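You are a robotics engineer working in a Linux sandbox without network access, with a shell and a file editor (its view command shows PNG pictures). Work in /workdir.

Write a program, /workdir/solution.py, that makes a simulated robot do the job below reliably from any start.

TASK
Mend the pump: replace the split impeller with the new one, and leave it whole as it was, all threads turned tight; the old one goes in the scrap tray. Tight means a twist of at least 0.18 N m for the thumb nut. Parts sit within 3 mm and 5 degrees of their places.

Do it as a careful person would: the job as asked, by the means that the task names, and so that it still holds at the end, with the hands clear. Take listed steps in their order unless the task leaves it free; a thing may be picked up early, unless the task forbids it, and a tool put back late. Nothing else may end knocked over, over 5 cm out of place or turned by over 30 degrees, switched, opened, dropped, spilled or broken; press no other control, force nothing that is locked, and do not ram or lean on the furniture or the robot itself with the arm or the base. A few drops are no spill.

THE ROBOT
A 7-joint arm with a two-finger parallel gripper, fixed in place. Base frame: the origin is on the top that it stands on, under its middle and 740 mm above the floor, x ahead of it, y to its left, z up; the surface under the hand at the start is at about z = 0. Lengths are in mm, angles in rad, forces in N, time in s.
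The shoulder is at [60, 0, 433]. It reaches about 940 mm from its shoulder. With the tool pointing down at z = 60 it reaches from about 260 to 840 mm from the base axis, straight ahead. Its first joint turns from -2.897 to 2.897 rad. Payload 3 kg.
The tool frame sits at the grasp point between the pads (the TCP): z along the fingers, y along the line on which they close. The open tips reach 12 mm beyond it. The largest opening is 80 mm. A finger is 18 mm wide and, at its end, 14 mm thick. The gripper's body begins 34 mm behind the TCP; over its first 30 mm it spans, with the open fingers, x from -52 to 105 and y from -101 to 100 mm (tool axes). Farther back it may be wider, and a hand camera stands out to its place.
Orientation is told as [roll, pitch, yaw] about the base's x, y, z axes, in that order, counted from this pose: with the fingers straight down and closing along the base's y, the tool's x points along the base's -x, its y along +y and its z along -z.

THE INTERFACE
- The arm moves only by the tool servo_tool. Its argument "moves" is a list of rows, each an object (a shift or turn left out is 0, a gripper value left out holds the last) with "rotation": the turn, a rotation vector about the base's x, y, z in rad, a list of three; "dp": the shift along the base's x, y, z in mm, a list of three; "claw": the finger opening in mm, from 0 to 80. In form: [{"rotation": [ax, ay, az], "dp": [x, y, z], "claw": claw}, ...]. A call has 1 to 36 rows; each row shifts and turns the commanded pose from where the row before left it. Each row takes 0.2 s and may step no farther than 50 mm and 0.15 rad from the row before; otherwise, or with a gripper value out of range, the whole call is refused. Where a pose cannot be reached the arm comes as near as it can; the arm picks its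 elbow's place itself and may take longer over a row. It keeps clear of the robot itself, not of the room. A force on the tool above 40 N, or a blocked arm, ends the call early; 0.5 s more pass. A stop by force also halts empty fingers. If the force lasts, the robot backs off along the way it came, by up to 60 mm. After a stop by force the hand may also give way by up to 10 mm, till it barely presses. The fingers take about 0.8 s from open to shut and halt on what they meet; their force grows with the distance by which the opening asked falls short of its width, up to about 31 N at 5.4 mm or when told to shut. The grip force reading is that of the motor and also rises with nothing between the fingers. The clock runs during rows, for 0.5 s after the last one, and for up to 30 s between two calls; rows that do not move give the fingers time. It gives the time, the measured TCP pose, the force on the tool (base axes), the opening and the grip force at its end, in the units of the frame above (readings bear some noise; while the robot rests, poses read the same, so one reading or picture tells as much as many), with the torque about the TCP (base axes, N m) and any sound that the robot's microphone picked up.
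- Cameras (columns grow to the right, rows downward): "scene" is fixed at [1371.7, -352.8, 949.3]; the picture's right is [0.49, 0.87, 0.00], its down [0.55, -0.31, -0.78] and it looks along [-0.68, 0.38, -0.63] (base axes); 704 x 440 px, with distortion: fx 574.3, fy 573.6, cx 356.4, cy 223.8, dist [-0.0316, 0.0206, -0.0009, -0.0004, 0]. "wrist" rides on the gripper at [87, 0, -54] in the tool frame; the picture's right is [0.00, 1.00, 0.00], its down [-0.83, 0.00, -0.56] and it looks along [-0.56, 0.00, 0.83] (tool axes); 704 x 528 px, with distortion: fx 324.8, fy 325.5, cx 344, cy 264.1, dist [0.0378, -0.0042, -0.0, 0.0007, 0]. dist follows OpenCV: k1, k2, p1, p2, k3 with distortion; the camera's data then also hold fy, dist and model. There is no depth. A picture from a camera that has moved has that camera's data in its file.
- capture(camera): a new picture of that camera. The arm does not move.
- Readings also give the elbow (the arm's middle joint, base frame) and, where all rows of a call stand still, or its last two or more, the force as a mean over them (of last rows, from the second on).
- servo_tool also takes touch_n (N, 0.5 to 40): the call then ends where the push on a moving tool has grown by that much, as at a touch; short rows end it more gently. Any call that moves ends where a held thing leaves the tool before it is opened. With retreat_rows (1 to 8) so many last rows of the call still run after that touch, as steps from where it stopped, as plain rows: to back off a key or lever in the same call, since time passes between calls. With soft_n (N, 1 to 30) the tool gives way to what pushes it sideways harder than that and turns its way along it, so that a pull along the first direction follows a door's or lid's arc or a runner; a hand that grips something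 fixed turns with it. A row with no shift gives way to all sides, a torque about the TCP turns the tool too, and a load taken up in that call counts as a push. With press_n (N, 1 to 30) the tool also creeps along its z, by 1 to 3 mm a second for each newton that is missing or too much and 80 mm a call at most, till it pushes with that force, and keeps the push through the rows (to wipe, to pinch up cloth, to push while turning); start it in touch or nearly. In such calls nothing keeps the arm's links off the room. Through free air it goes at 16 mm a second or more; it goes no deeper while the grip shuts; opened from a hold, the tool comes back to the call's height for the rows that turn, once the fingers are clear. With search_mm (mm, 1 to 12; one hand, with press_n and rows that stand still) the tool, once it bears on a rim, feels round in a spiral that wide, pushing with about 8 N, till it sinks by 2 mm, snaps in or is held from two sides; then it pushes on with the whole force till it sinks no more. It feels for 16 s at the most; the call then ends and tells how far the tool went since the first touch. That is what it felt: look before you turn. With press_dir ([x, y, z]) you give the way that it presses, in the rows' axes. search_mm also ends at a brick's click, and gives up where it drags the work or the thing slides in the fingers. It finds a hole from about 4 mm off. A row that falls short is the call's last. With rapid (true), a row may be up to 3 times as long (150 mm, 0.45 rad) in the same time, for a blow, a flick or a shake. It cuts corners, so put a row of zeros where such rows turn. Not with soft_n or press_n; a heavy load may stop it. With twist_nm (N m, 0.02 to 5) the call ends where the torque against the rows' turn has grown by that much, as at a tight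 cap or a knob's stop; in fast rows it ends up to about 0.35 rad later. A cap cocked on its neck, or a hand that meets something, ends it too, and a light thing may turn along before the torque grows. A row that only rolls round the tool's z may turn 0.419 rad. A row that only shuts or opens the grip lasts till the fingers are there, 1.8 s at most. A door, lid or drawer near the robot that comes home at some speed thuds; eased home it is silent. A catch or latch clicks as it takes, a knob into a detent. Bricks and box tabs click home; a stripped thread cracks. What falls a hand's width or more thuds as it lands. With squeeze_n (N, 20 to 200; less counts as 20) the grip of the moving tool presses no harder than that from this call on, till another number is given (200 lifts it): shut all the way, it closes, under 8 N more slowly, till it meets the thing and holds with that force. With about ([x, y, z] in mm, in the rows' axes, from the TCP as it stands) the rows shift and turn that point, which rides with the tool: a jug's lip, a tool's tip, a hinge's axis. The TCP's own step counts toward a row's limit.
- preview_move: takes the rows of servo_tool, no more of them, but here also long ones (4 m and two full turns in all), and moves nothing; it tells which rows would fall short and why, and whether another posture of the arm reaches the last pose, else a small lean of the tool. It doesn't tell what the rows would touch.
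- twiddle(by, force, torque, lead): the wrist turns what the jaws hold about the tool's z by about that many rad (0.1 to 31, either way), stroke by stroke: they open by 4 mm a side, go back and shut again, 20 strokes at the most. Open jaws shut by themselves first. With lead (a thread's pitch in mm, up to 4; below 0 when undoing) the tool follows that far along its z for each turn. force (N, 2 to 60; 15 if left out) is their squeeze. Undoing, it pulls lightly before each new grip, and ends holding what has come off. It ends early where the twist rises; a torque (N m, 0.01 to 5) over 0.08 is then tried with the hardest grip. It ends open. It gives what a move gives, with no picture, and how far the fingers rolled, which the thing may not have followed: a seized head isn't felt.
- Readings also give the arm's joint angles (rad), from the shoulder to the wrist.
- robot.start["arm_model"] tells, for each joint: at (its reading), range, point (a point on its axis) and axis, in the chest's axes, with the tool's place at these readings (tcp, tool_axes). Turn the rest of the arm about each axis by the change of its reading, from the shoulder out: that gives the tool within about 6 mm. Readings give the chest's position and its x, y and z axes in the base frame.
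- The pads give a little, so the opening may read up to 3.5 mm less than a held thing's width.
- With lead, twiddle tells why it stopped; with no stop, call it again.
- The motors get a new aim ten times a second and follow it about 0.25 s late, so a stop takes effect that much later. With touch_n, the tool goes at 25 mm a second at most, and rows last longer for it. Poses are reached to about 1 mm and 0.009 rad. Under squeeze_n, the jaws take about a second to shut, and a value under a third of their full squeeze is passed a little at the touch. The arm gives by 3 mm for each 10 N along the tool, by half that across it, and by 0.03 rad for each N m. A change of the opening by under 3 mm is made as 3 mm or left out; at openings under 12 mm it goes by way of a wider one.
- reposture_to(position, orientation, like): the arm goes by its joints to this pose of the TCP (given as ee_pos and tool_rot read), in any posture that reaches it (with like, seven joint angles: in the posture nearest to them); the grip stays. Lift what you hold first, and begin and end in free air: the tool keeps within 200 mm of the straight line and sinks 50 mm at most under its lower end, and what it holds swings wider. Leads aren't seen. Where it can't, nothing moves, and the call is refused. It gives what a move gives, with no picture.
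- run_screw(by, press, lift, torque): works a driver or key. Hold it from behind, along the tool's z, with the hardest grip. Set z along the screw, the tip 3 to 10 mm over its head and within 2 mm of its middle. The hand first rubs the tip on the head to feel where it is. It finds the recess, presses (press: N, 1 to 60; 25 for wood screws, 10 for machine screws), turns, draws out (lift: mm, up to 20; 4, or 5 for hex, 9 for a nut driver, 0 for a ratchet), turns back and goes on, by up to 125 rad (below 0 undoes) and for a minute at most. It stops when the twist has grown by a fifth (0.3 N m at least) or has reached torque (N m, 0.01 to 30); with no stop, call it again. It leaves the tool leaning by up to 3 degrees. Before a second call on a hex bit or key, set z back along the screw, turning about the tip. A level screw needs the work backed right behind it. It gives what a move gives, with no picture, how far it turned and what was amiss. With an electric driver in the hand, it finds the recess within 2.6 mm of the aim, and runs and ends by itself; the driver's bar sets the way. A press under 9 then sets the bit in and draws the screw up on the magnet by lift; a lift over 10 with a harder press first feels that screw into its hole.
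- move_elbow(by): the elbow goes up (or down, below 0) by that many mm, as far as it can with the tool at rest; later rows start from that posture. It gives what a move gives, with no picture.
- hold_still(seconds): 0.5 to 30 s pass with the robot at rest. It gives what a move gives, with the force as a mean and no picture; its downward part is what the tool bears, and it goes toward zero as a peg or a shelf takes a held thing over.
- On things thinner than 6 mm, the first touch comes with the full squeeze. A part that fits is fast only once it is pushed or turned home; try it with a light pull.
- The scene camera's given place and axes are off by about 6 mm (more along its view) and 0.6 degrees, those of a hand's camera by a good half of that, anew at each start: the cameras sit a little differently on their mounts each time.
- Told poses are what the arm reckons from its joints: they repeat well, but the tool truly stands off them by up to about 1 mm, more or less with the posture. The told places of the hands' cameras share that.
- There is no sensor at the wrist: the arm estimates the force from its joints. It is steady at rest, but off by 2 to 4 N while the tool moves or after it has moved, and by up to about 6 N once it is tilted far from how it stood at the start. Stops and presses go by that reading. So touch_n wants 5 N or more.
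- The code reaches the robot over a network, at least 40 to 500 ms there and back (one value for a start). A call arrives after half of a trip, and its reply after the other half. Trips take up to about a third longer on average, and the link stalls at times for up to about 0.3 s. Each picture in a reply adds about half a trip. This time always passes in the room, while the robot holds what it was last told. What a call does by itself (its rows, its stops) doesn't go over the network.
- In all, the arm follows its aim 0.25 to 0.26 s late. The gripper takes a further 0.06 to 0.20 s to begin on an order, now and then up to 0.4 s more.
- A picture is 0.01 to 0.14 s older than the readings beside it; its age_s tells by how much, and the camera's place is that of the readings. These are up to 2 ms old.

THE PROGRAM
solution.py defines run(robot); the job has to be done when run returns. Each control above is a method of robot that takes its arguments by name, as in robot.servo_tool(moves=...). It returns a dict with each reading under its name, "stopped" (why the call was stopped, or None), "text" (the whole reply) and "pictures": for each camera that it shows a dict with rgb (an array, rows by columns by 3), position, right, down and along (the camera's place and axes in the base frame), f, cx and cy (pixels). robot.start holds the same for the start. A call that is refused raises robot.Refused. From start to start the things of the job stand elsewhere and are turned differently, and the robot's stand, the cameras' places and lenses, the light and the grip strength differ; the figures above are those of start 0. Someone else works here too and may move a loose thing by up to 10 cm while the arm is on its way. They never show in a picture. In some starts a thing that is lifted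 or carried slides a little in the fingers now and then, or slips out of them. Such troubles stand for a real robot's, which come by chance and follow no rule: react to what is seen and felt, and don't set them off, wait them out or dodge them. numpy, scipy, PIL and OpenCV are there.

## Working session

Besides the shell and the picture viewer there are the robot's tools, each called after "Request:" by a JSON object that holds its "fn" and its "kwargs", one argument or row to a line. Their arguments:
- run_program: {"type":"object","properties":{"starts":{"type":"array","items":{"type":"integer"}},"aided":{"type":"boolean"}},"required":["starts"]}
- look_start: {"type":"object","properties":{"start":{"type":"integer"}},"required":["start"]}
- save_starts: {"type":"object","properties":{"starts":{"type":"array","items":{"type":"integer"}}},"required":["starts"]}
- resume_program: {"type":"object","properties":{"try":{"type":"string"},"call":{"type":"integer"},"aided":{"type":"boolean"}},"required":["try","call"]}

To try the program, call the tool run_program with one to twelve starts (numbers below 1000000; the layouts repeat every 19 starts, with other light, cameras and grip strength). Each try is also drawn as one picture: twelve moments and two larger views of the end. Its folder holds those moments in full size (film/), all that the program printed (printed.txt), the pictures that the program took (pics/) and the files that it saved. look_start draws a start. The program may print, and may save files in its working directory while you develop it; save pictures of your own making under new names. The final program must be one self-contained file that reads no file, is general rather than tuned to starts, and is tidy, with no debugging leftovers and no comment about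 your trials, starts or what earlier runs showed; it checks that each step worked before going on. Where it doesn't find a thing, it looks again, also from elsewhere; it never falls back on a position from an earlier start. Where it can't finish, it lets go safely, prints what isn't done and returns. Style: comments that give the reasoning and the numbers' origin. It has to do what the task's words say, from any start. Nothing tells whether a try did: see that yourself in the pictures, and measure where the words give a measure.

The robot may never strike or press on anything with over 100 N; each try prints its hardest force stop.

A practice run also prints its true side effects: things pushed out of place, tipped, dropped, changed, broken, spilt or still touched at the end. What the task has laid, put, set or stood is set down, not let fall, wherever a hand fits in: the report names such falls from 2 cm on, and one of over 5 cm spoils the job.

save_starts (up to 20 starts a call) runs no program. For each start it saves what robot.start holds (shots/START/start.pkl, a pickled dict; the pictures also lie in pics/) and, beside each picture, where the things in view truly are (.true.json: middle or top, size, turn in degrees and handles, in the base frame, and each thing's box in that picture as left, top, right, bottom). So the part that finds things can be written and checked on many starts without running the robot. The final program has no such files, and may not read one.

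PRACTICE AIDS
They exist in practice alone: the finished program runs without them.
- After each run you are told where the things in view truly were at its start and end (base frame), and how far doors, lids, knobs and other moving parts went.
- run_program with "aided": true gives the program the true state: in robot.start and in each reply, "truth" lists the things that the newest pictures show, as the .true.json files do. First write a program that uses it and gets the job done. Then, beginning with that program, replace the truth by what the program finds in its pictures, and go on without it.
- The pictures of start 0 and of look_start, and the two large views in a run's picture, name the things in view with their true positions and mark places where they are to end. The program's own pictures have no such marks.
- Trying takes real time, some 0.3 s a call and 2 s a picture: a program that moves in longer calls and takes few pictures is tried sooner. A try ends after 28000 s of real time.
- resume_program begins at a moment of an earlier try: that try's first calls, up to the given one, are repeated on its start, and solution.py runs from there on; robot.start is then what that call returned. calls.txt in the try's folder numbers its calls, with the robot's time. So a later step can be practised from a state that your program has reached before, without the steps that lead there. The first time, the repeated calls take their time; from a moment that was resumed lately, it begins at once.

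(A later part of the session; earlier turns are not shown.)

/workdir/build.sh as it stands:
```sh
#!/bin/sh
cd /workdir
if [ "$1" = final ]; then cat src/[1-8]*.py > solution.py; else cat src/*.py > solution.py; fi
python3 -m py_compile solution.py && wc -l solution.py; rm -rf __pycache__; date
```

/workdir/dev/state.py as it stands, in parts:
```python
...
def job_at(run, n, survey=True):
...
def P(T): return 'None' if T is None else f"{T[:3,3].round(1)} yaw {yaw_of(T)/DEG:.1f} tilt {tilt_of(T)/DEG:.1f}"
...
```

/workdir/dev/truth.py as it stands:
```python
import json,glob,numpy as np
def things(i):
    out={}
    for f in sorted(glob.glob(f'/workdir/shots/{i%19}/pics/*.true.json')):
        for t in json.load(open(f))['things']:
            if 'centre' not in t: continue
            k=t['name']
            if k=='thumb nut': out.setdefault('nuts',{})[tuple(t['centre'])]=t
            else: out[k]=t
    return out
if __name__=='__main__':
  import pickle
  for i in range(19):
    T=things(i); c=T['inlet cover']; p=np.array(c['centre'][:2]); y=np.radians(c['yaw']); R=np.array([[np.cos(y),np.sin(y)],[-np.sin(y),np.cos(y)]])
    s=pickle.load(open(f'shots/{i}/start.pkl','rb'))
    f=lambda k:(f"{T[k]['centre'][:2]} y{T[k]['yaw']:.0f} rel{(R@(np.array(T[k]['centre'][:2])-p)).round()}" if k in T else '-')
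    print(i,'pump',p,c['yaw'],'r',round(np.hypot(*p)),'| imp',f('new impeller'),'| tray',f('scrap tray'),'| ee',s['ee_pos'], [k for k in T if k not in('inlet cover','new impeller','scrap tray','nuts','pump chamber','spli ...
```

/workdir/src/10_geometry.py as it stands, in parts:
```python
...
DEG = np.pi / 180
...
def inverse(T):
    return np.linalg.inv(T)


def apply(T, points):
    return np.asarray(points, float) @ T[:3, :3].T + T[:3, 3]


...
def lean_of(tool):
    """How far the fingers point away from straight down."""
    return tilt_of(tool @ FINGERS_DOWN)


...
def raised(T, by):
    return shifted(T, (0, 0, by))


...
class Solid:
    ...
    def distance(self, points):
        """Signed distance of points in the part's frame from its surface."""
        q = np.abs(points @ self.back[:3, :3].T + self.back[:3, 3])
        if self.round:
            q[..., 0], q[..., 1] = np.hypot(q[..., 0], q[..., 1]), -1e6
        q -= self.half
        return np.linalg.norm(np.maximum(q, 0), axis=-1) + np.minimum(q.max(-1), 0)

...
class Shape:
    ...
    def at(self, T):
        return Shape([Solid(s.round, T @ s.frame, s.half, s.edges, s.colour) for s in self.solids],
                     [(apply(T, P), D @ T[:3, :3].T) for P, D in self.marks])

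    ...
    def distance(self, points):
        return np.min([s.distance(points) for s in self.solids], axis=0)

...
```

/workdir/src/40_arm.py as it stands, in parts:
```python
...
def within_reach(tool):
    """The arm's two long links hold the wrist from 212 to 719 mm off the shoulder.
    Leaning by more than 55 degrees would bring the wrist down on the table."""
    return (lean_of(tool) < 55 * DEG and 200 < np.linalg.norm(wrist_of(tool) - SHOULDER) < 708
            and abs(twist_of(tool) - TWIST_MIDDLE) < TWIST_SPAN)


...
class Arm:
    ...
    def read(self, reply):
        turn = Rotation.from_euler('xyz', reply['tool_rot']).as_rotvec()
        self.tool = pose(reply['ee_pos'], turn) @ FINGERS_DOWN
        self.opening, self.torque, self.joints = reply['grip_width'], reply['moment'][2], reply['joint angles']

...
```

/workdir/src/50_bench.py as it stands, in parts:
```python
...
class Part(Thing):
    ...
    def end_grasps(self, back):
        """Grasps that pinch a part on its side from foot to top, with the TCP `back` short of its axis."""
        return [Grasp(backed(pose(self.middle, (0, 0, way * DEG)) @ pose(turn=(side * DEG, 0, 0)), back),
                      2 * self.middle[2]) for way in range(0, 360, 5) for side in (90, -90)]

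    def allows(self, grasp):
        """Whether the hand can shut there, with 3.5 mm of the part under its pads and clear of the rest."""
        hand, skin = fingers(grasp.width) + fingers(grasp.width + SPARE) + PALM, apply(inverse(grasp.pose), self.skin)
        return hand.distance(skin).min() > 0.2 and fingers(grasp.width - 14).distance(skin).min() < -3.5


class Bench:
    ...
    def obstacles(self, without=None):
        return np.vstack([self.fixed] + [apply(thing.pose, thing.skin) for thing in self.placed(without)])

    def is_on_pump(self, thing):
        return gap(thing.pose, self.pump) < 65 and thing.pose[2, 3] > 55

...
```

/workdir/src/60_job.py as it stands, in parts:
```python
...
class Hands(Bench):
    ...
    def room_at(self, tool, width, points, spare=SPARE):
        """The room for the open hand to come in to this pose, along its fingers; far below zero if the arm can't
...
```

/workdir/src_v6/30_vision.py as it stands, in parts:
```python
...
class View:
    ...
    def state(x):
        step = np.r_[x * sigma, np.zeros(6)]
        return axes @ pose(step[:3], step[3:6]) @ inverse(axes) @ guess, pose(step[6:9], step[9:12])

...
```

```bash
cd /workdir && cat src/10_geometry.py src/20_parts.py src/40_arm.py
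```

```text
"""Mend the drain pump: swap its split impeller for the new one.

The steps are those of the leaflet. Both thumb nuts are unscrewed; they, the cover and the chamber are set aside;
the split impeller goes into the scrap tray and the new one onto the shaft; then all is put back and turned tight.

Everything is found in the hand camera's pictures: a thing's colour suggests where it is, and a model of its edges
is then fitted there. Each part is looked at again just before it is taken, in the hand, and after it is let go.
A step that fails raises Trouble; the part is then looked for, whichever way up it lies, and the step is repeated.
"""

from collections import namedtuple
from itertools import islice, product

import cv2
import numpy as np
from scipy import ndimage
from scipy.spatial.transform import Rotation

# --------------------------------------------------------------------------
# Poses are 4 x 4 matrices; lengths are in mm and angles in rad.
# --------------------------------------------------------------------------

DEG = np.pi / 180
FINGERS_DOWN = np.diag([-1.0, 1.0, -1.0, 1.0])  # the tool at roll = pitch = yaw = 0


def pose(position=(0, 0, 0), turn=(0, 0, 0)):
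    """The pose with this origin and this rotation vector."""
    T = np.eye(4)
    T[:3, :3] = cv2.Rodrigues(np.array(turn, float))[0]
    T[:3, 3] = position
    return T


def upright(x=0.0, y=0.0, z=0.0, yaw=0.0):
    return pose((x, y, z), (0, 0, yaw))


def inverse(T):
    return np.linalg.inv(T)


def apply(T, points):
    return np.asarray(points, float) @ T[:3, :3].T + T[:3, 3]


def turn_of(T):
    return Rotation.from_matrix(T[:3, :3]).as_rotvec()


def yaw_of(T):
    return np.arctan2(T[1, 0], T[0, 0])


def tilt_of(T):
    return np.arccos(np.clip(T[2, 2], -1, 1))


def lean_of(tool):
    """How far the fingers point away from straight down."""
    return tilt_of(tool @ FINGERS_DOWN)


def levelled(T):
    return upright(*T[:3, 3], yaw_of(T))


def wrap(angle, period=2 * np.pi):
    return (angle + period / 2) % period - period / 2


def shifted(T, shift):
    """T moved along the base's axes."""
    return pose(shift) @ T


def raised(T, by):
    return shifted(T, (0, 0, by))


def backed(tool, by):
    """The tool drawn back along its fingers."""
    return tool @ upright(z=-by)


def gap(A, B):
    """The distance between two poses' origins on the table's plane."""
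    return np.hypot(*(A[:2, 3] - B[:2, 3]))


# --------------------------------------------------------------------------
# Shapes: every part is a few cylinders and boxes, plus lines on its faces.
# --------------------------------------------------------------------------

def circle(radius, z, x=0.0, y=0.0):
    """Points about 1.5 mm apart on a level circle, and their tangents."""
    a = np.linspace(0, 2 * np.pi, int(np.clip(4.1 * radius, 12, 100)), endpoint=False)
    c, s = np.cos(a), np.sin(a)
    return np.c_[x + radius * c, y + radius * s, z + 0 * a], np.c_[-s, c, 0 * a]


def line(a, b):
    """Points about 1.5 mm apart on a line (40 at most), and their tangents."""
    a, b = np.array(a, float), np.array(b, float)
    length = np.linalg.norm(b - a)
    n = int(np.clip(length / 1.53, 1, 40))
    t = (np.arange(n) + 0.5) / n
    return a + np.outer(t, b - a), np.tile((b - a) / length, (n, 1))


def outline(corners, z):
    """The sides of a level polygon."""
    return [line((*a, z), (*b, z)) for a, b in zip(corners, corners[1:] + corners[:1])]


class Solid:
    """A box or a cylinder round its own z. `edges` names those that show in pictures:
    t(op), b(ottom), s(ides)."""

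    def __init__(self, round_, frame, half, edges, colour):
        self.round, self.frame, self.half = round_, frame, np.array(half, float)
        self.edges, self.colour, self.back = edges, colour, inverse(frame)

    def curves(self, eye):
        """Its edges as seen from `eye`: (points, tangents) in the part's frame."""
        a, b, h = self.half
        ends = [z for key, z in (('t', h), ('b', -h)) if key in self.edges]
        if self.round:
            found = [circle(a, z) for z in ends]
            x, y, _ = apply(self.back, eye)
            spread = np.arccos(min(1.0, a / max(np.hypot(x, y), 1e-6)))
            posts = [(a * np.cos(t), a * np.sin(t)) for t in np.arctan2(y, x) + np.array([-spread, spread])]
        else:
            posts = [(a, b), (-a, b), (-a, -b), (a, -b)]
            found = [side for z in ends for side in outline(posts, z)]
        if 's' in self.edges:
            found += [line((*post, -h), (*post, h)) for post in posts]
        return [(apply(self.frame, P), D @ self.frame[:3, :3].T) for P, D in found]

    def corners(self):
        """Points whose hull is the solid."""
        a = np.arange(16) * np.pi / 8
        ring = np.c_[np.cos(a), np.sin(a)] if self.round else [(1, 1), (-1, 1), (-1, -1), (1, -1)]
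        return apply(self.frame, np.array([(x, y, z) for x, y in ring for z in (-1, 1)]) * self.half)

    def hides(self, eye, points):
        """Which points lie behind or inside it. It is shrunk a little, so as not to hide its own edges."""
        o, d = apply(self.back, eye), (points - eye) @ self.back[:3, :3].T + 1e-9
        half = self.half - 0.15
        t1, t2 = (-half - o) / d, (half - o) / d
        enter, leave = np.minimum(t1, t2), np.maximum(t1, t2)
        if self.round:
            a, b = (d[:, :2] ** 2).sum(1), d[:, :2] @ o[:2]
            root = np.sqrt(np.maximum(b * b - a * (o[:2] @ o[:2] - half[0] ** 2), 0))
            enter[:, 0], leave[:, 0] = (-b - root) / a, (-b + root) / a
        return np.maximum(enter.max(1), 0) < np.minimum(leave.min(1), 1)

    def distance(self, points):
        """Signed distance of points in the part's frame from its surface."""
        q = np.abs(points @ self.back[:3, :3].T + self.back[:3, 3])
        if self.round:
            q[..., 0], q[..., 1] = np.hypot(q[..., 0], q[..., 1]), -1e6
        q -= self.half
        return np.linalg.norm(np.maximum(q, 0), axis=-1) + np.minimum(q.max(-1), 0)

    def skin(self, step):
        """Points about `step` apart on its surface, its edges included."""
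        grid = np.stack(np.meshgrid(*[np.linspace(-1, 1, int(np.ceil(2 * h / step)) + 1) for h in self.half]), -1)
        P = grid.reshape(-1, 3)
        P = P[np.abs(P).max(1) > 0.999]
        if self.round:  # draw each square of the grid in to a circle
            P[:, :2] *= (np.abs(P[:, :2]).max(1) / np.maximum(np.hypot(P[:, 0], P[:, 1]), 1e-9))[:, None]
        return apply(self.frame, P * self.half)


def cylinder(radius, z0, z1, at=np.eye(4), edges='tbs', colour=None):
    return Solid(True, at @ upright(z=(z0 + z1) / 2), (radius, radius, (z1 - z0) / 2), edges, colour)


def box(low, high, at=np.eye(4), edges='tbs', colour=None):
    low, high = np.array(low, float), np.array(high, float)
    return Solid(False, at @ pose((low + high) / 2), (high - low) / 2, edges, colour)


class Shape:
    def __init__(self, solids, marks=()):
        self.solids, self.marks = list(solids), list(marks)

    def at(self, T):
        return Shape([Solid(s.round, T @ s.frame, s.half, s.edges, s.colour) for s in self.solids],
                     [(apply(T, P), D @ T[:3, :3].T) for P, D in self.marks])

    def __add__(self, other):
        return Shape(self.solids + other.solids, self.marks + other.marks)

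    def curves(self, eye):
        found = self.marks + [c for s in self.solids if s.edges for c in s.curves(eye)]
        return np.vstack([P for P, _ in found]), np.vstack([D for _, D in found])

    def corners(self):
        return np.vstack([s.corners() for s in self.solids])

    def hides(self, eye, points):
        hidden = np.zeros(len(points), bool)
        for s in self.solids:
            hidden |= s.hides(eye, points)
        return hidden

    def distance(self, points):
        return np.min([s.distance(points) for s in self.solids], axis=0)

    def skin(self, step):
        return np.vstack([s.skin(step) for s in self.solids])


NOTHING = Shape([])


# --------------------------------------------------------------------------
# The things of the job. Sizes were measured on the parts in the hand camera.
# Each stands on z = 0 of its own frame; the pump's x points out of its outlet.
# --------------------------------------------------------------------------

# Colours are told against the table's, so that the light's colour and strength drop out:
# log(red / green), log(blue / green), log brightness; then how far hue and brightness stray in shade.
WOOD = (0.0, 0.0, 0.0, 0.11, 0.85)
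RED = (0.8, 0.2, -0.7, 0.3, 1.2)
BLUE = (-0.41, 0.45, -0.65, 0.17, 0.9)
PALE = (-0.14, 0.27, -0.2, 0.11, 0.9)
GREY = (-0.18, 0.31, -0.45, 0.14, 0.85)
DARK = (-0.19, 0.34, -0.9, 0.12, 0.6)
CREAM = (-0.12, 0.17, -0.15, 0.08, 0.95)
BROWN = (0.078, -0.02, -0.95, 0.07, 1.1)  # only its redness tells it from wood in shade

STUDS = [upright(yaw=a) @ upright(40) for a in (45 * DEG, 225 * DEG)]
STUD_TIP = 114.5
PITCH = 1.0  # of the studs' right-hand thread
LEAD = PITCH / (2 * np.pi)  # a nut's travel for each rad
THREAD = 6.0  # a nut comes free of the thread so far above its seat


def ears(height, colour):
    """The two bored ears by which the chamber and the cover sit on the studs."""
    return Shape([cylinder(9, 0, height, stud, colour=colour) for stud in STUDS]
                 + [box((-14, -4, 0), (-8.5, 4, height), stud, edges='') for stud in STUDS],
                 [circle(4.5, height, *stud[:2, 3]) for stud in STUDS])


def impeller(colour):
    return Shape([cylinder(18, 0, 3.1, edges='tb', colour=colour), cylinder(7, 1, 21.3, edges='s', colour=colour),
                  cylinder(6.3, 20, 22, edges='t')]
                 + [box((5, -1, 3.1), (18, 1, 13.4), upright(yaw=k * 60 * DEG)) for k in range(6)], [circle(3.3, 0)])


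ARROW = [(44.9, -9.3), (63.2, -9.3), (63.2, -15.2), (76.5, -6.1), (63.2, 3.0), (63.2, -2.9), (44.9, -2.9)]
MOTOR = Shape(
    [box((-80, -55, 0), (80, 55, 9), edges='t', colour=BLUE),
     box((-37, -31, 8), (37, 31, 25), edges=''), box((-36, -25, 8), (34, 25, 63), edges=''),
     cylinder(32, 63, 70, edges='t'), cylinder(12.7, 70, 73, edges=''), cylinder(3, 73, 86.4, edges='t')]
    + [solid for stud in STUDS for solid in (cylinder(9, 63, 70.6, stud, edges='t'),
                                             cylinder(2.95, 70, 113, stud, edges='s'),
                                             cylinder(2, 110, STUD_TIP, stud, edges='t'))],
    [circle(3.35, 11.7, x, y) for x in (-70, 70) for y in (-45, 45)]  # the plate's screws
    + [circle(22.2, 70.5), circle(24.6, 70.5)] + outline(ARROW, 9.1))  # the sealing ring, the arrow

OUTLET = pose((0, 0, 13.3), (0, 90 * DEG, 0))
CHAMBER = ears(26, GREY) + Shape(
    [cylinder(26, 0, 26, colour=GREY), cylinder(9.1, 20, 44.6, OUTLET, edges='s', colour=GREY),
     cylinder(9.7, 44.6, 49.4, OUTLET)], [circle(11.9, 26)])
COVER = ears(6, CREAM) + Shape(
    [cylinder(26, 0, 6, colour=CREAM), cylinder(13.1, 2, 17, edges='s', colour=CREAM),
     cylinder(13.85, 17, 19, edges='t'), cylinder(12.7, 17, 21, edges='t')], [circle(10, 21)])
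NUT = Shape([cylinder(8.6, 0, 3.5, edges='tb'), cylinder(6.95, 1, 22, edges='s', colour=RED),
             cylinder(13.1, 21.2, 31.8, colour=RED)])
WHOLE_PUMP = (MOTOR + CHAMBER.at(upright(z=70)) + COVER.at(upright(z=96))
              + NUT.at(STUDS[0] @ upright(z=102)) + NUT.at(STUDS[1] @ upright(z=102)))

TRAY = Shape([box((-60, -45, 0), (60, 45, 4), edges='', colour=DARK)]
             + [box(low, high, upright(yaw=a), edges='', colour=DARK) for a in (0, np.pi)
                for low, high in (((-58, 45, 0), (58, 49.5, 29.5)), ((60, -43, 0), (64.5, 43, 29.5)))],
             [line(*apply(upright(yaw=a), ends)) for a in (0, np.pi)  # the rim, without its round corners
              for ends in ([(-52, 50, 30), (52, 50, 30)], [(65, -37, 30), (65, 37, 30)])])
TRAY_FLOOR = 4.0

# The leaflet is an A3 card that leans back on a foot; its frame is at the middle of its lower edge.
LEAFLET_CARD = pose((0, 0, 1.5), (62 * DEG, 0, 0))
LEAFLET = Shape([box((-210, 0, -3), (210, 299, 0), LEAFLET_CARD, edges='t', colour=PALE),
                 box((-210, 5, 0), (210, 193, 3), edges='')])

# The robot's own plate overhangs the table; on it stand a post and the arm, which keeps clear of itself.
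STAND = Shape([box((-215, -135, 0), (155, 225, 105)), cylinder(35, 105, 700, upright(-160, 165))])
ARM_FOOT = Shape([cylinder(95, 105, 520, upright(50))])


def fingers(opening, spare=0.0):
    """The two fingers in the tool's frame, `spare` larger than they are."""
    y = opening / 2
    return Shape([box(np.subtract(low, spare), np.add(high, spare), upright(yaw=a), edges='') for a in (0, np.pi)
                  for low, high in (((-9.5, y + 1, -11), (9.5, y + 15, 12)), ((-11, y + 4, -40), (11, y + 31, -11)))])


# The rest of the hand, in the tool's frame: body, flange, camera, and the box opposite the camera.
PALM = Shape([box((-32, -102, -104), (32, 102, -35)), box((-44, -95, -150), (44, 95, -104)),
              box((30, -22, -88), (118, 22, -38)), box((-53, -20, -80), (-30, 20, -38))])


# --------------------------------------------------------------------------
# Moving
# --------------------------------------------------------------------------

class Trouble(Exception):
    """A step did not go as it should."""


class DeadEnd(Trouble):
    """And there is no use in trying it again."""


SHOULDER = np.array([60.0, 0.0, 433.0])
# The hand's twist is its yaw against the direction in which the arm points. The last joint
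# lets it go from -2.08 to 3.65 rad; 0.3 is kept free at each end for the elbow's wandering.
TWIST_MIDDLE, TWIST_SPAN = 0.785, 2.56
NEAR, FAR = 330.0, 720.0  # between these radii from the shoulder the hand can point down at any height used
HIGH = 380.0  # at this height of the TCP the hand clears everything, the 265 mm tall leaflet too
LOW = 180.0  # and at this one, a load clears the pump
CRAMPED = -6.0  # the least clearance() that is taken where there is no better
STILL = {'dp': [0, 0, 0]}


def stance(tool):
    """A tool pose as (radius, direction, height, twist, lean about x, lean about y).
    Going evenly from one twist to another never leads through the last joint's stop."""
    x, y, _ = tool[:3, 3] - SHOULDER
    lean = np.cross((0, 0, 1), -tool[:3, 2]) / np.sinc(lean_of(tool) / np.pi)
    direction = np.arctan2(y, x)
    twist = yaw_of(pose(turn=-lean) @ tool @ FINGERS_DOWN) - direction
    return np.array([np.hypot(x, y), direction, tool[2, 3], wrap(twist - TWIST_MIDDLE) + TWIST_MIDDLE, *lean[:2]])


def twist_of(tool):
    return stance(tool)[3]


def bearing(place):
    """The radius and direction of a place, seen from the shoulder."""
    return stance(pose(place) @ FINGERS_DOWN)[:2]


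def tool_at(radius, direction, height, twist, lean_x=0.0, lean_y=0.0):
    at = SHOULDER[0] + radius * np.cos(direction), radius * np.sin(direction), height
    return pose(at, (lean_x, lean_y, 0)) @ upright(yaw=direction + twist) @ FINGERS_DOWN


def wrist_of(tool):
    """The wrist's middle: by the arm's model, 207 mm behind the TCP and 88 mm in toward the robot."""
    along = tool[:3, 2]
    outward = np.cross(along, np.cross((0, 0, 1), tool[:3, 3] - SHOULDER))
    return tool[:3, 3] - 207 * along - 88 * outward / np.linalg.norm(outward)


def within_reach(tool):
    """The arm's two long links hold the wrist from 212 to 719 mm off the shoulder.
    Leaning by more than 55 degrees would bring the wrist down on the table."""
    return (lean_of(tool) < 55 * DEG and 200 < np.linalg.norm(wrist_of(tool) - SHOULDER) < 708
            and abs(twist_of(tool) - TWIST_MIDDLE) < TWIST_SPAN)


def kept_out(tool):
    """The pose, moved outward if need be till its wrist is 216 mm off the shoulder. To come nearer,
    the arm would swing its elbow far to one side, and from there it may not find its way on."""
    x, y, z = wrist_of(tool) - SHOULDER
    lack = np.sqrt(max(216 ** 2 - z ** 2, 0)) - np.hypot(x, y)
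    return shifted(tool, np.array([x, y, 0]) * max(lack, 0) / np.hypot(x, y))


def rows_along(poses, stride=40.0, turn=0.14):
    """servo_tool's rows through these poses: at most `stride` mm and `turn` rad each."""
    rows = []
    for a, b in zip(poses, poses[1:]):
        shift, rotation = b[:3, 3] - a[:3, 3], turn_of(b @ inverse(a))
        n = max(1, int(np.ceil(max(np.linalg.norm(shift) / stride, np.linalg.norm(rotation) / turn))))
        rows += [{'dp': list(shift / n), 'rotation': list(rotation / n)}] * n
    return rows


def between(A, B):
    """Poses on the way from A to B, about one row apart. The way is straight, so that it stays over
    the table, but where it would come nearer to the shoulder than NEAR, it bends round."""
    a, b = stance(A), stance(B)
    length = np.linalg.norm([b[0] - a[0], (b[1] - a[1]) * max(a[0], b[0]), b[2] - a[2]])
    turn = abs(b[1] + b[3] - a[1] - a[3]) + np.linalg.norm(b[4:] - a[4:])
    n = max(1, int(np.ceil(max(length / 38, turn / 0.135))))
    way = np.linspace(a, b, n + 1)[1:]
    x, y, _ = (np.linspace(A[:3, 3], B[:3, 3], n + 1)[1:] - SHOULDER).T
    way[:, 0] = np.maximum(np.hypot(x, y), np.minimum(way[:, 0], NEAR))
    if abs(b[1] - a[1]) < 2.6:  # else the straight line passes close by the robot, or behind it
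        way[:, 1] = np.arctan2(y, x)
    return [kept_out(tool_at(*c)) for c in way]


def clearance(tool, opening, points, load=NOTHING):
    """How much room the hand has to these points and to the table, beyond what it should have: 1.5 mm for
    the fingers and their load, whose places are known well, and 8 mm for the body and the wrist (3 mm to
    the table, which is known exactly). What the fingers lack counts fourfold, so that -6 still means clear."""
    near = points[np.abs(points - tool[:3, 3]).max(1) < 330]
    own = np.vstack([apply(inverse(tool), near), [0, 0, 500]])
    own = own[(np.abs(own[:, :2]).max(1) < 150) & (own[:, 2] > -190)]
    tips, wrist = fingers(opening), wrist_of(tool)
    low_tips, low_body = (apply(tool, shape.corners())[:, 2].min() for shape in (tips, PALM))
    fine = min((tips + load).distance(own).min(), low_tips, low_body - 1.5) - 1.5
    round_wrist = min(np.linalg.norm(near - wrist, axis=1).min(initial=500) - 100, wrist[2] - 65)
    return min(4 * fine, min(PALM.distance(own).min(), round_wrist) - 8)


class Arm:
    def __init__(self, robot):
        self.robot = robot
        self.read(robot.start)

    def read(self, reply):
        turn = Rotation.from_euler('xyz', reply['tool_rot']).as_rotvec()
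        self.tool = pose(reply['ee_pos'], turn) @ FINGERS_DOWN
        self.opening, self.torque, self.joints = reply['grip_width'], reply['moment'][2], reply['joint angles']

    def run(self, rows, **options):
        """Send rows, 36 a call. Returns why they were stopped, or None."""
        for k in range(0, len(rows), 36):
            try:
                reply = self.robot.servo_tool(moves=rows[k:k + 36], **options)
            except self.robot.Refused as refusal:
                raise Trouble(f'a move was refused ({refusal})')
            self.read(reply)
            if reply['stopped']:
                return reply['stopped']
        return None

    def can_reach(self, tool):
        """within_reach() is only rough for a leaning hand, so then the robot is asked."""
        if lean_of(tool) < 0.3:
            return True
        above = raised(tool, 120)
        way = [self.tool] + between(self.tool, above)[2:-1:3] + [above, tool]
        return 'fall short' not in self.robot.preview_move(moves=rows_along(way, 1000, 3))['text']

    def follow(self, *legs, stride=40.0):
        """Go through free air along lists of poses, halting between them so that no corner is cut."""
        rows, last = [], self.tool
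        for leg in filter(None, legs):
            rows += rows_along([last] + leg, stride) + [STILL]
            last = leg[-1]
        stopped = self.run(rows + [STILL])
        off = inverse(last) @ self.tool
        if stopped or np.linalg.norm(off[:3, 3]) > 20 or np.linalg.norm(turn_of(off)) > 0.15:
            raise Trouble(f'the arm did not get where it was sent ({stopped or "out of reach"})')

    def reset_posture(self, tool):
        """Go to a pose with the fingers down, in the posture of the start: the elbow on top, the wrist under it."""
        _, direction, _, twist, _, _ = stance(tool)
        try:
            self.read(self.robot.reposture_to(position=list(tool[:3, 3]), orientation=[0, 0, wrap(direction + twist)],
                                              like=[direction, 0, 0, 2.5, 0, 1, -twist]))
        except self.robot.Refused as refusal:
            raise Trouble(f'the posture cannot be reset ({refusal})')

    def rise(self, by):
        self.follow(between(self.tool, raised(self.tool, by)))

    def trim(self, goal):
        """A short move that ends on the goal. The joints stick by up to 1 mm, so it is tried again."""
        for _ in range(3):
            self.follow([goal])
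            if np.linalg.norm(self.tool[:3, 3] - goal[:3, 3]) < 0.6:
                break

    def feel(self, goal, stride=2.5, touch=12):
        """Go slowly toward the goal, and stop at a touch. The force reading wanders by 4 N while the
        arm moves, so less than 10 N would stop it in mid-air. Returns how far it fell short along its way."""
        way = goal[:3, 3] - self.tool[:3, 3]
        self.run(rows_along([self.tool, goal], stride), touch_n=touch)
        return (goal[:3, 3] - self.tool[:3, 3]) @ way / max(np.linalg.norm(way), 1e-6)

    def sink(self, goal, **options):
        """Lower a held part's bore over a pin, till a touch. If that comes more than 4 mm early, the part rides
        on the pin's tip: then the hand feels round for the bore with a light push. Returns whether it got down."""
        if self.feel(goal, **options) > 4:
            self.run([STILL] * 5, press_n=8, search_mm=3)
            self.run([{'dp': [0, 0, 2.4]}])  # what the arm has given under that push
        return self.tool[2, 3] < goal[2, 3] + 4

    def idle_torque(self):
        """What the torque about the vertical reads with nothing on the hand: up to 0.3 N m either way."""
        return self.robot.hold_still(seconds=2)['moment'][2]

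    def grip(self, opening):
        self.run([{'claw': opening}])

    def roll(self, angle, rise=0.0, first=(), step=0.4, **options):
        """After the rows `first`, turn the hand about the vertical. A row that only rolls may turn 0.419 rad."""
        n = max(1, int(np.ceil(abs(angle) / step)))
        stopped = self.run(list(first) + [{'rotation': [0, 0, angle / n], 'dp': [0, 0, rise / n]}] * n, **options)
        if stopped:
            raise Trouble(f'the hand was stopped in turning ({stopped})')
```

```bash
cd /workdir && cat src/50_bench.py
```

```text
# --------------------------------------------------------------------------
# What is where
# --------------------------------------------------------------------------

Grasp = namedtuple('Grasp', 'pose width')  # the tool's pose in a part's frame, and the part's width there
SPARE = 17.0  # the fingers open this much wider than what they take
RADIUS = np.linalg.norm(PLAN[..., :2] - SHOULDER[:2], axis=2)  # of each cell from the shoulder


class Thing:
    """Something loose. It looks the same after a turn by `period` (0: by any angle)."""

    def __init__(self, name, shape, colour, period):
        self.name, self.shape, self.colour, self.period = name, shape, colour, period
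        self.skin, self.corners = shape.skin(4), shape.corners()
        size = np.ptp(self.corners, axis=0)
        self.radius, self.middle = size[:2].mean() / 2, np.array([0, 0, size[2] / 2])
        self.pose, self.lost = None, True  # while it is lost, the pose tells where to start looking

    def rested(self, T, place):
        """T shifted so that the thing rests on this place."""
        return shifted(T, place - np.r_[apply(T, self.middle)[:2], apply(T, self.corners)[:, 2].min()])

    def lies(self, tilt=0, floor=0.0):
        """Poses in which it rests on a floor at the origin, tilted by so many degrees in any direction."""
        flat = tilt in (0, 180)
        spins = np.arange(0, max(self.period, 1e-3), (12 if flat else 30) * DEG)
        return [self.rested(upright(yaw=yaw * DEG) @ pose(turn=(0, tilt * DEG, 0)) @ upright(yaw=spin), (0, 0, floor))
                for spin in spins for yaw in ([0] if flat else range(0, 360, 20))]


class Part(Thing):
    """A part of the pump. `seat` is its place in the pump's frame, and `entry` how far above that it comes
    off its studs or shaft. It is taken by its `head`, or by its `foot` when it lies upside down: each is
    the TCP's height on it and its width there; `ear` is that height if it can be taken by an ear as well.
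    `ways` are the hand's usual yaws on it. From a tilt of up to `rocks` it rocks back onto its foot,
    and from a tilt of `stays` on it stays lying as it was put. (Degrees.)"""

    def __init__(self, name, shape, colour, period, seat, entry, head, foot,
                 ear=None, ways=range(0, 360, 30), rocks=55, stays=80):
        super().__init__(name, shape, colour, period)
        self.seat, self.entry, self.head, self.foot = seat, entry, head, foot
        self.ear, self.ways, self.rocks, self.stays = ear, ways, rocks, stays

    def grasps(self, ways, pitch=0.0, offsets=((0, 0),), by_ear=False):
        """Grasps from these ways, with the hand pitched to either side about the line
        between its pads, and then moved by `offsets`: to the side, and back."""
        height, width = (self.ear, 18) if by_ear else self.head
        height += 9.5 * np.sin(pitch) - 12 * (1 - np.cos(pitch))  # keeps the tips' lowest corner at its height
        if pitch >= 100 * DEG:
            height, width = self.foot[0], 18 if by_ear else self.foot[1]
        return [Grasp(centre @ upright(z=height, yaw=way * DEG) @ FINGERS_DOWN @ pose(turn=(0, side, 0))
                      @ upright(aside, 0, -back), width)
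                for centre in (STUDS if by_ear else [np.eye(4)]) for way in ways
                for side in {pitch, -pitch} for aside, back in offsets]

    def end_grasps(self, back):
        """Grasps that pinch a part on its side from foot to top, with the TCP `back` short of its axis."""
        return [Grasp(backed(pose(self.middle, (0, 0, way * DEG)) @ pose(turn=(side * DEG, 0, 0)), back),
                      2 * self.middle[2]) for way in range(0, 360, 5) for side in (90, -90)]

    def allows(self, grasp):
        """Whether the hand can shut there, with 3.5 mm of the part under its pads and clear of the rest."""
        hand, skin = fingers(grasp.width) + fingers(grasp.width + SPARE) + PALM, apply(inverse(grasp.pose), self.skin)
        return hand.distance(skin).min() > 0.2 and fingers(grasp.width - 14).distance(skin).min() < -3.5


class Bench:
    """The robot's picture of the table, and the looking and moving that keep it true."""

    def __init__(self, robot):
        self.robot, self.arm = robot, Arm(robot)
        self.mount, self.wood = np.eye(4), None  # the hand camera's seat, and the table's tone in it
        self.pump = self.leaflet = None
        self.bare = self.top = None  # the cells of PLAN that are free, and those on the table
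        self.crowding = None  # for each cell, how much room the hand lacks there to turn freely
        self.fixed = STAND.skin(12)  # points on all that is to stay where it is
        self.held = self.in_hand = None
        self.hunch = None  # the best guess of the last spot(), however poor
        # The fingertips reach 12 mm past the TCP. Each grip keeps them just clear of what lies below:
        # the cover's pipe (nuts), the cover's disc, the motor's top (chamber) and the vanes.
        self.nuts = [Part('thumb nut', NUT, RED, 0, stud @ upright(z=102), 12.5, (29.5, 26), (2, 17.2), rocks=15)
                     for stud in STUDS]
        self.cover = Part('inlet cover', COVER, CREAM, np.pi, upright(z=96), 18.5, (20, 26.5), (1, 52),
                          ear=14, ways=(15, 45, 75, 195, 225, 255), stays=130)
        self.chamber = Part('pump chamber', CHAMBER, GREY, 2 * np.pi, upright(z=70), 44.5, (22, 52), (4, 52),
                            ear=22, ways=(20, 45, 200, 225))
        self.old, self.new = (Part(name, impeller(colour), colour, 60 * DEG, upright(z=73), 13.4, (26.6, 14), (1, 36))
                              for name, colour in (('split impeller', BROWN), ('new impeller', PALE)))
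        self.tray = Thing('scrap tray', TRAY, DARK, np.pi)
        self.things = self.nuts + [self.cover, self.chamber, self.old, self.new, self.tray]

    # ---- what is known

    def placed(self, without=None):
        return [thing for thing in self.things if not thing.lost and thing not in (without, self.held)]

    def load(self):
        """The held part's shape in the tool's frame."""
        return self.held.shape.at(self.in_hand) if self.held else NOTHING

    def known(self, without=None):
        """The shapes of all that is known, where it is."""
        shapes = [thing.shape.at(thing.pose) for thing in self.placed(without)] + [MOTOR.at(self.pump)]
        if self.leaflet is not None:
            shapes.append(LEAFLET.at(self.leaflet))
        if self.held is not without:
            shapes.append(self.load().at(self.arm.tool))
        return sum(shapes, NOTHING)

    def obstacles(self, without=None):
        return np.vstack([self.fixed] + [apply(thing.pose, thing.skin) for thing in self.placed(without)])

    def is_on_pump(self, thing):
        return gap(thing.pose, self.pump) < 65 and thing.pose[2, 3] > 55

    def off_seat(self, part):
        """The part's pose, told from its seat."""
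        return inverse(self.pump @ part.seat) @ part.pose

    def is_home(self, part):
        """Within the 3 mm and 5 degrees asked for, less what the pictures may be off. (Too low it can only seem.)"""
        off = self.off_seat(part)
        spin = abs(wrap(yaw_of(off), part.period)) if part.period else 0
        return np.hypot(*off[:2, 3]) < 2.3 and -3 < off[2, 3] < 2 and max(tilt_of(off), spin) < 4 * DEG

    def is_in_tray(self, thing):
        x, y, z = apply(inverse(self.tray.pose) @ thing.pose, thing.middle)
        return abs(x) < 52 and abs(y) < 37 and z < 28

    # ---- getting about

    def station(self, place):
        """The bearing of the nearest place over which the hand can turn freely."""
        cost = np.linalg.norm(PLAN[..., :2] - place[:2], axis=2) + 30 * self.crowding
        return bearing(PLAN[np.unravel_index(cost.argmin(), cost.shape)])

    def routes(self, start, goal):
        """Ways up, across and down, the lowest first. The hand turns as it goes, or else only out in the open."""
        for height in np.arange(np.clip(max(start[2, 3], goal[2, 3]), 100, 400), 420, 20):
            ends = [raised(T, height - T[2, 3]) for T in (start, goal)]
            yield [start, *ends, goal]
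            stops = [tool_at(*self.station(T[:3, 3]), *stance(T)[2:]) for T in ends]
            if max(map(gap, ends, stops)) > 20:
                yield [start, ends[0], *stops, ends[1], goal]

    def travel(self, goal):
        """Go to the goal by the first route that leaves 8 mm of extra room all the way, even if the load
        slides down by 7 mm. Across, hand and load stay above anything loose (a cotton reel is 56 mm
        tall), wherever it has been moved to. A load goes at 100 mm/s: should it slip out, it lands near by."""
        start, points, load = self.arm.tool, self.obstacles(), self.load() + self.load().at(upright(z=7))
        rated = []
        for route in self.routes(start, goal):
            legs = list(map(between, route, route[1:]))
            room = min(clearance(T, self.arm.opening, points, load) for T in sum(legs[1:-1], [route[1]]))
            rated.append((room, legs))
            if room > 8:
                break
        room, legs = max(rated, key=lambda route: route[0])
        if room < min(CRAMPED, clearance(start, self.arm.opening, points)):
            raise Trouble('there is no free way for the hand')
        self.arm.follow(*legs, stride=20 if self.held else 40)

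    def unwind(self):
        """The elbow wanders to one side as the arm works, and leaning the hand may turn the wrist over.
        Either ends with a joint at its stop. So once the third or the fifth joint has left its usual range, the
        posture is reset: high up, or from as high as the arm still gets, if that is above the pump."""
        if abs(self.arm.joints[2]) > 1.2 or abs(self.arm.joints[4]) > 1.4:
            top = tool_at(*self.station(self.arm.tool[:3, 3]), HIGH, TWIST_MIDDLE)
            try:
                self.travel(top)
            except Trouble:
                if self.arm.tool[2, 3] < LOW - 20:
                    raise
            self.arm.reset_posture(top)

    def look(self, hiding=NOTHING):
        """A picture of the hand's camera. Until its seat is known, the fingers may show 2.5 mm off."""
        picture = self.robot.capture(camera='wrist')['pictures']['wrist']
        hand = fingers(self.arm.opening, 2.5 if self.pump is None else 1.5) + hiding
        view = View(picture, hand.at(self.arm.tool), self.mount, self.wood)
        if self.wood is not None:
            self.wood = view.wood
        return view

    def look_round(self, place, height):
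        """Four pictures, a quarter turn of the hand apart; from higher up if the hand has no room to turn."""
        twists, points, (radius, direction) = [-1.55, 0.0, 1.57, 3.1], self.obstacles(), self.station(place)
        if twist_of(self.arm.tool) > TWIST_MIDDLE:
            twists.reverse()
        while height < HIGH and any(clearance(tool_at(radius, direction, height, twist), self.arm.opening, points,
                                              self.load()) < 10 for twist in np.arange(0, 6.3, 0.3)):
            height += 20
        views = []
        for twist in twists:
            self.travel(tool_at(radius, direction, height, twist))
            views.append(self.look(self.load()))
        return views

    # ---- the first look over the table

    def map_table(self, views):
        """The hand sweeps 125 mm as it turns. It needs that and some more from the robot's
        stand, and from the table's edge, where a wall may stand."""
        self.bare, self.top = bare_table(views)
        room = np.minimum(ndimage.distance_transform_edt(self.top) * CELL, STAND.distance(PLAN + (0, 0, 50)))
        self.crowding = np.maximum(150 - room, 0) + np.abs(RADIUS - RADIUS.clip(NEAR, FAR))

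    def stations(self):
        """Places 300 mm apart all over the table, as far as the arm reaches; the nearest first."""
        places = PLAN[::60, ::60][(self.top & (RADIUS > 200) & (RADIUS < 850))[::60, ::60]]
        return sorted(places, key=lambda place: np.linalg.norm(place - self.arm.tool[:3, 3]))

    def survey(self):
        """Find the pump, settle the camera's seat on it, and map the table."""
        arm, pictures = self.arm, self.robot.start['pictures']
        first = [View(pictures['scene']), View(pictures['wrist'], fingers(arm.opening, 2.5).at(arm.tool))]
        self.map_table(first)
        hints = [bearing(T[:3, 3]) for score, T in pump_guesses(first)[:1] if score > 0.35]
        # 70 mm off the pump's axis, so that these views and the near ones don't all turn about one line.
        hints = [tool_at(radius + (70 if radius < 470 else -70), direction, 0, 0)[:3, 3] for radius, direction in hints]
        for place in hints + self.stations():
            views = self.look_round(place, HIGH)
            if any(score > 0.25 and self.calibrate([guess], views, np.geomspace(30, 2, 24))
                   for score, guess in pump_guesses(views)[:4]):
                self.wood = np.median([view.wood for view in views], axis=0)
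                views += self.look_round(self.pump[:3, 3], 215)
                # Only the outlet and the arrow tell the pump's front from its back.
                if self.calibrate([self.pump, self.pump @ upright(yaw=np.pi)], views, np.geomspace(10, 1.5, 12)):
                    break
        else:
            raise Trouble('the pump was not found')
        for part in self.nuts + [self.cover, self.chamber, self.old]:
            part.pose, part.lost = self.pump @ part.seat, False
        newest = views
        for place in self.stations() + [None]:
            self.map_table(views)
            if self.leaflet is None:
                self.leaflet = find_leaflet(views, self.bare, self.top)
            missing = [thing for thing in (self.tray, self.new) if thing.lost and not self.spot(thing, newest)]
            if not missing:
                break
            if place is None:
                raise Trouble(f'the {missing[0].name} was not found')
            newest = self.look_round(place, HIGH)
            views = views + newest
        others = clutter(views, self.known() + STAND + ARM_FOOT)
        # No part can lie where something else stands.
        self.top &= ~ndimage.binary_dilation(footprint(others[others[:, 2] > 20]), iterations=2)
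        self.fixed = np.vstack([self.fixed, others, MOTOR.at(self.pump).skin(4)]
                               + ([] if self.leaflet is None else [LEAFLET.at(self.leaflet).skin(7)]))

    def calibrate(self, guesses, views, reaches):
        """Fit the whole pump and the camera's seat together. The seat is said to be off by some 3 mm
        (more along the view) and 0.3 degrees. A true fit finds 0.7 to 0.9 of the edges, a false one under 0.6."""
        fits = [fit(WHOLE_PUMP, T, (6, 6, 0.7, 0.002, 0.002, 0.08), views, reaches=reaches,
                    mount_spread=(2, 2, 4, 0.005, 0.005, 0.005)) for T in guesses]
        T, found, mount = max(fits, key=lambda item: item[1])
        if found > 0.62:
            self.pump, self.mount = T, self.mount @ mount
            for view in views:
                view.camera = view.camera @ mount
        return found > 0.62

    # ---- finding things again

    def guesses(self, thing, views, known, fallen):
        """Likely poses of a thing, each with the spread of its fit. What has fallen may lie any way up
        (leaning on an edge, on its side, on its rim and head, on its head), on the pump too. Among so many
        poses only a steep view can tell, so it is looked for no farther off than the camera is high."""
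        eye = np.mean([view.eye for view in views], axis=0)
        area = self.top & (np.linalg.norm(PLAN[..., :2] - eye[:2], axis=2) < (eye[2] if fallen else np.inf))
        tall = Shape([solid for solid in known.solids if solid.colour not in (BLUE, DARK)])  # all but plate and tray
        standing = outline_guesses(thing, thing.lies(), 0.7, area, views, known, tall)
        guesses = [(score, T, (4, 4, 0.7, 0.01, 0.01, 0.15)) for score, T in standing[:6]]
        if not fallen or thing is self.tray:
            return guesses
        alike = Shape([solid for solid in known.solids if solid.colour in (thing.colour, PALE)])
        over_pump = area & (np.linalg.norm(PLAN - self.pump[:3, 3], axis=2) < 55)
        floors = [(4, 4, area, tall), (thing.seat[2, 3], 12, over_pump, alike), (STUD_TIP, 12, over_pump, alike)]
        for floor, spread, area, blind in floors:
            for tilt in (0, 25, 80, 140, 180):
                found = outline_guesses(thing, thing.lies(tilt, floor), spread, area, views, known, blind)
                guesses += [(score, T, (4, 4, spread, 0.15, 0.15, 0.15)) for score, T in found[:3]]
        fallen_back = [(0.7, raised(self.pump @ thing.seat @ upright(yaw=spin), lift), (3, 3, 5, 0.1, 0.1, 0.15))
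                       for lift in np.arange(0, thing.entry + 1, 6) if over_pump.any()
                       for spin in (np.arange(3) * 20 * DEG if 0 < thing.period < 2 else [0])]
        return best_first(guesses)[:24] + fallen_back

    def spot(self, thing, views, fallen=False):
        """Search these views for a thing. A guess is rated by its outline, its edges and its colour together."""
        def rated(guesses):
            for score, T, spread in guesses:
                axes = pose(apply(T, thing.middle))
                T, found, _ = fit(thing.shape, T, spread, views, known, (8, 6, 4, 3, 2, 1.5), axes)
                depth = -apply(T, thing.corners)[:, 2].min()
                if depth < 5:  # nothing reaches into the table
                    colour = colour_match(thing.shape.at(T), views, known)
                    yield found ** 2 * np.sqrt(score * colour), score, raised(T, max(depth, 0))

        known = self.known(thing)
        finds = best_first(rated(self.guesses(thing, views, known, fallen)))
        # A half-hidden outline tells where a small thing is, but not how it lies: then every way is tried there.
        doubts = [find for find in finds if fallen and thing.radius < 20 and finds[0][0] < 0.25 and find[0] > 0.04]
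        for _, score, T in doubts[:1] + [find for find in doubts if gap(find[2], doubts[0][2]) > 40][:1]:
            middle = apply(T, thing.middle)
            finds += rated((score, shifted(lie, middle - apply(lie, thing.middle)), (4, 4, 4, 0.2, 0.2, 0.2))
                           for tilt in (25, 80, 140) for lie in thing.lies(tilt))
        merit, _, best = max(finds, key=lambda find: find[0], default=(0, 0, None))
        self.hunch = best
        if merit < 0.13:  # the thing itself rates 0.15 to 0.6, look-alikes 0.11 at most
            return False
        if thing.pose is not None and thing.period:  # of the poses that look alike, keep the nearest to the last
            off = yaw_of(inverse(thing.pose) @ best)
            best = best @ upright(yaw=wrap(off, thing.period) - off)
        thing.pose, thing.lost = levelled(best) if tilt_of(best) < 3 * DEG else best, False
        return True

    def search(self, thing):
        """Look for a lost thing round the place where it was last, then from higher up, then all over the table.
        What is seen from high up gets a closer look. Things near it are looked over too: one may have been hit."""
        looks = [(thing.pose[:3, 3], LOW)] + [(place, HIGH) for place in [thing.pose[:3, 3]] + self.stations()]
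        while looks:
            place, height = looks.pop(0)
            try:
                self.unwind()
                views = self.look_round(place, height)
            except Trouble:
                continue
            if self.spot(thing, views, fallen=True) and height == LOW:
                for other in self.placed(thing):
                    near = gap(other.pose, self.arm.tool) < 200 and not self.is_on_pump(other)
                    if near and not self.sight(other, views):
                        self.spot(other, views, fallen=True)
                return views
            if height == HIGH and self.hunch is not None:
                looks.insert(0, (self.hunch[:3, 3], LOW))
            thing.lost = True
        raise DeadEnd(f'the {thing.name} cannot be found')

    def match(self, thing, views, guesses, spread, axes=None):
        """Fit a thing from each guess till one fits well. Returns the best pose, or None. Its colour
        is asked for only where there is doubt, because a near view may show mostly sheen or shade."""
        others, best = self.known(thing), (0.0, None)
        for guess in guesses:
            T, found, _ = fit(thing.shape, guess, spread, views, others, (10, 7, 5, 3, 2, 1.5), axes)
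            if thing in (self.old, self.new):  # the fit may have caught the wrong side of a vane, 6 degrees off
                spun = [T @ upright(yaw=spin * DEG) for spin in (0, -6, 6)]
                T, found, _ = max((fit(thing.shape, U, spread, views, others, (3, 2, 1.5), axes) for U in spun),
                                  key=lambda item: item[1])
            sure = found > 0.7 or thing is self.held
            if found > best[0] and (sure or colour_match(thing.shape.at(T), views, others) > 0.03):
                best = found, T
            if best[0] > 0.62:
                break
        return best[1] if best[0] > 0.42 else None

    def refit_pump(self, views):
        """The arm's told pose is off by up to 1 mm, and differently in each posture. So the pump is placed
        anew in each near picture, along with what sits on it."""
        riders = [thing for thing in self.placed() if self.is_on_pump(thing)]
        shape = sum((thing.shape.at(inverse(self.pump) @ thing.pose) for thing in riders), MOTOR)
        T, found, _ = fit(shape, self.pump, (1, 1, 0.4, 0.001, 0.001, 0.008), views,
                          self.load().at(self.arm.tool), (5, 4, 3, 2, 1.5))
        if found > 0.4:
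            for thing in riders:
                thing.pose = levelled(T) @ inverse(self.pump) @ thing.pose
            self.pump = levelled(T)

    def sight(self, thing, views):
        """Update the pose of a thing that ought to be in these near views. False if it isn't there."""
        if self.is_on_pump(thing):
            self.refit_pump(views)
            if self.is_home(thing):
                return True
        standing = tilt_of(thing.pose) < 3 * DEG
        spread = (3, 3, 0.2, 1e-3, 1e-3, 0.1) if standing else (3, 3, 0.5, 0.05, 0.05, 0.1)
        guesses = [shifted(thing.pose, (x, y, 0)) for x, y in ((0, 0), (4, 0), (-4, 0), (0, 4), (0, -4))]
        T = self.match(thing, views, guesses, spread, pose(apply(thing.pose, thing.middle)))
        if T is not None:
            thing.pose = levelled(T) if standing else T
        return T is not None or self.spot(thing, views)

    def sight_held(self, view):
        """Update the held part's pose in the hand; False if it can't be made out. It stays midway
        between the pads, but may have slid along them, spun, or swung about the line between them.
        A swing of under 3 degrees is taken for the fit's error."""
        tool, part = self.arm.tool, self.held
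        changes = [((0, 0, 0), 0, 0), ((0, 0, 5), 0, 0), ((4, 0, 0), 0, 0), ((-4, 0, 0), 0, 0), ((0, 0, 10), 0, 0),
                   *(((0, 0, 2), swing, 0) for swing in (0.17, -0.17, 0.35, -0.35)),
                   *(((0, 0, 2), 0, spin) for spin in (0.2, -0.2, 0.4, -0.4) if part.period)]
        guesses = [tool @ pose(shift, (0, swing, 0)) @ self.in_hand @ upright(yaw=spin)
                   for shift, swing, spin in changes]
        T = self.match(part, [view], guesses, (2, 0.7, 3, 0.002, 0.05, 0.05), tool)
        if T is None:
            return False
        swing = turn_of(inverse(tool) @ T @ inverse(self.in_hand))[1]
        if abs(swing) < 3 * DEG:
            T, _, _ = fit(part.shape, tool @ pose(turn=(0, -swing, 0)) @ inverse(tool) @ T,
                          (0.5, 0.5, 1, 1e-3, 1e-3, 0.02), [view], self.known(part), (4, 3, 2, 1.5), tool)
        self.in_hand = inverse(tool) @ T
        return True
```

```bash
cd /workdir && ./build.sh && cat dev/load.py && cat > dev/t3.py <<'E'
exec(open('/workdir/dev/state.py').read())
job = job_at('041_start222', 56); part = job.nuts[0]
print([ (t.name, t.lost, P(t.pose)) for t in job.things], P(job.pump))
pts = job.obstacles(part)
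print('on pump', job.is_on_pump(part), [part.shape.at(raised(part.pose, up)).distance(pts).min().round(1) for up in range(0, 80, 10)])
rel = inverse(job.pump) @ part.pose
print(P(rel), apply(rel, [(0,0,0),(0,0,31.8)]))
for back in (4, 7, 10):
    r = []
    for g in part.end_grasps(back):
        T = part.pose @ g.pose
        if within_reach(T): r.append((round(job.room_at(T, g.width, pts), 1), round(lean_of(T)/DEG), part.allows(g)))
    print(back, sorted(r, reverse=True)[:8])
E
python3 dev/t3.py
```

```text
1886 solution.py
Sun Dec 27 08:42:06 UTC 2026
import sys,glob,pickle,json,time
sys.path.insert(0,'/workdir/dev')
for _f in sorted(glob.glob('/workdir/src/[1-8]*.py')): exec(compile(open(_f).read(),_f,'exec'))
from truth import things
np.set_printoptions(precision=2,suppress=True,linewidth=200)
def tool_of(r): return pose(r['ee_pos'],Rotation.from_euler('xyz',r['tool_rot']).as_rotvec())@FINGERS_DOWN
def true_pose(t): return upright(*t['centre'][:2],yaw=t['yaw']*DEG)
def survey_files(): return sorted(glob.glob('/workdir/runs/01[456]_start*/survey.pkl'),key=lambda f:int(f.split('start')[1].split('/')[0])%19)
def load_survey(f,mount=np.eye(4)):
    d=pickle.load(open(f,'rb')); n=int(f.split('start')[1].split('/')[0]); T={}
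    for l in d['log']:
        for t in l['truth']:
            if 'centre' in t: T[t['name']]=t
    return n,d,[View(l['pic'],fingers(l['w'],2.5).at(l['tool']),mount) for l in d['log']],T
[('thumb nut', True, '[408.9 371.2  18.8] yaw -79.2 tilt 77.5'), ('thumb nut', False, '[454.5 250.3  -0.1] yaw -100.0 tilt 0.0'), ('inlet cover', False, '[357.4 349.8  96.9] yaw 45.0 tilt 0.1'), ('pump chamber', False, '[357.2 349.8  71. ] yaw 45.0 tilt 0.1'), ('split impeller', False, '[489.8 569.5   4.2] yaw 40.3 tilt 0.0'), ('new impeller', False, '[357.1 349.7  73.7] yaw 44.7 tilt 0.2'), ('scrap tray', False, '[491.4 569.4   0.7] yaw 44.9 tilt 0.0')] [357.2 349.7   1. ] yaw 45.1 tilt 0.0
on pump False [np.float64(0.5), np.float64(3.1), np.float64(6.3), np.float64(6.2), np.float64(6.3), np.float64(8.4), np.float64(7.1), np.float64(7.7)]
[ 51.7 -21.5  17.8] yaw -124.2 tilt 77.5 [[ 51.7  -21.45  17.76]
 [ 35.2  -47.75  24.66]]
4 [(np.float64(-10.4), 47, np.True_), (np.float64(-10.9), 52, np.True_), (np.float64(-15.3), 42, np.True_), (np.float64(-15.4), 20, np.True_), (np.float64(-16.9), 28, np.True_), (np.float64(-17.3), 16, np.True_), (np.float64(-18.7), 24, np.True_), (np.float64(-18.9), 37, np.True_)]
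7 [(np.float64(-7.4), 47, np.True_), (np.float64(-12.3), 42, np.True_), (np.float64(-14.7), 20, np.True_), (np.float64(-16.9), 37, np.True_), (np.float64(-16.9), 28, np.True_), (np.float64(-17.3), 16, np.True_), (np.float64(-18.7), 24, np.True_), (np.float64(-18.9), 52, np.True_)]
10 [(np.float64(-9.3), 42, np.True_), (np.float64(-12.2), 47, np.True_), (np.float64(-12.5), 52, np.True_), (np.float64(-13.9), 37, np.True_), (np.float64(-14.7), 20, np.True_), (np.float64(-15.7), 33, np.True_), (np.float64(-16.9), 28, np.True_), (np.float64(-17.3), 16, np.True_)]
```

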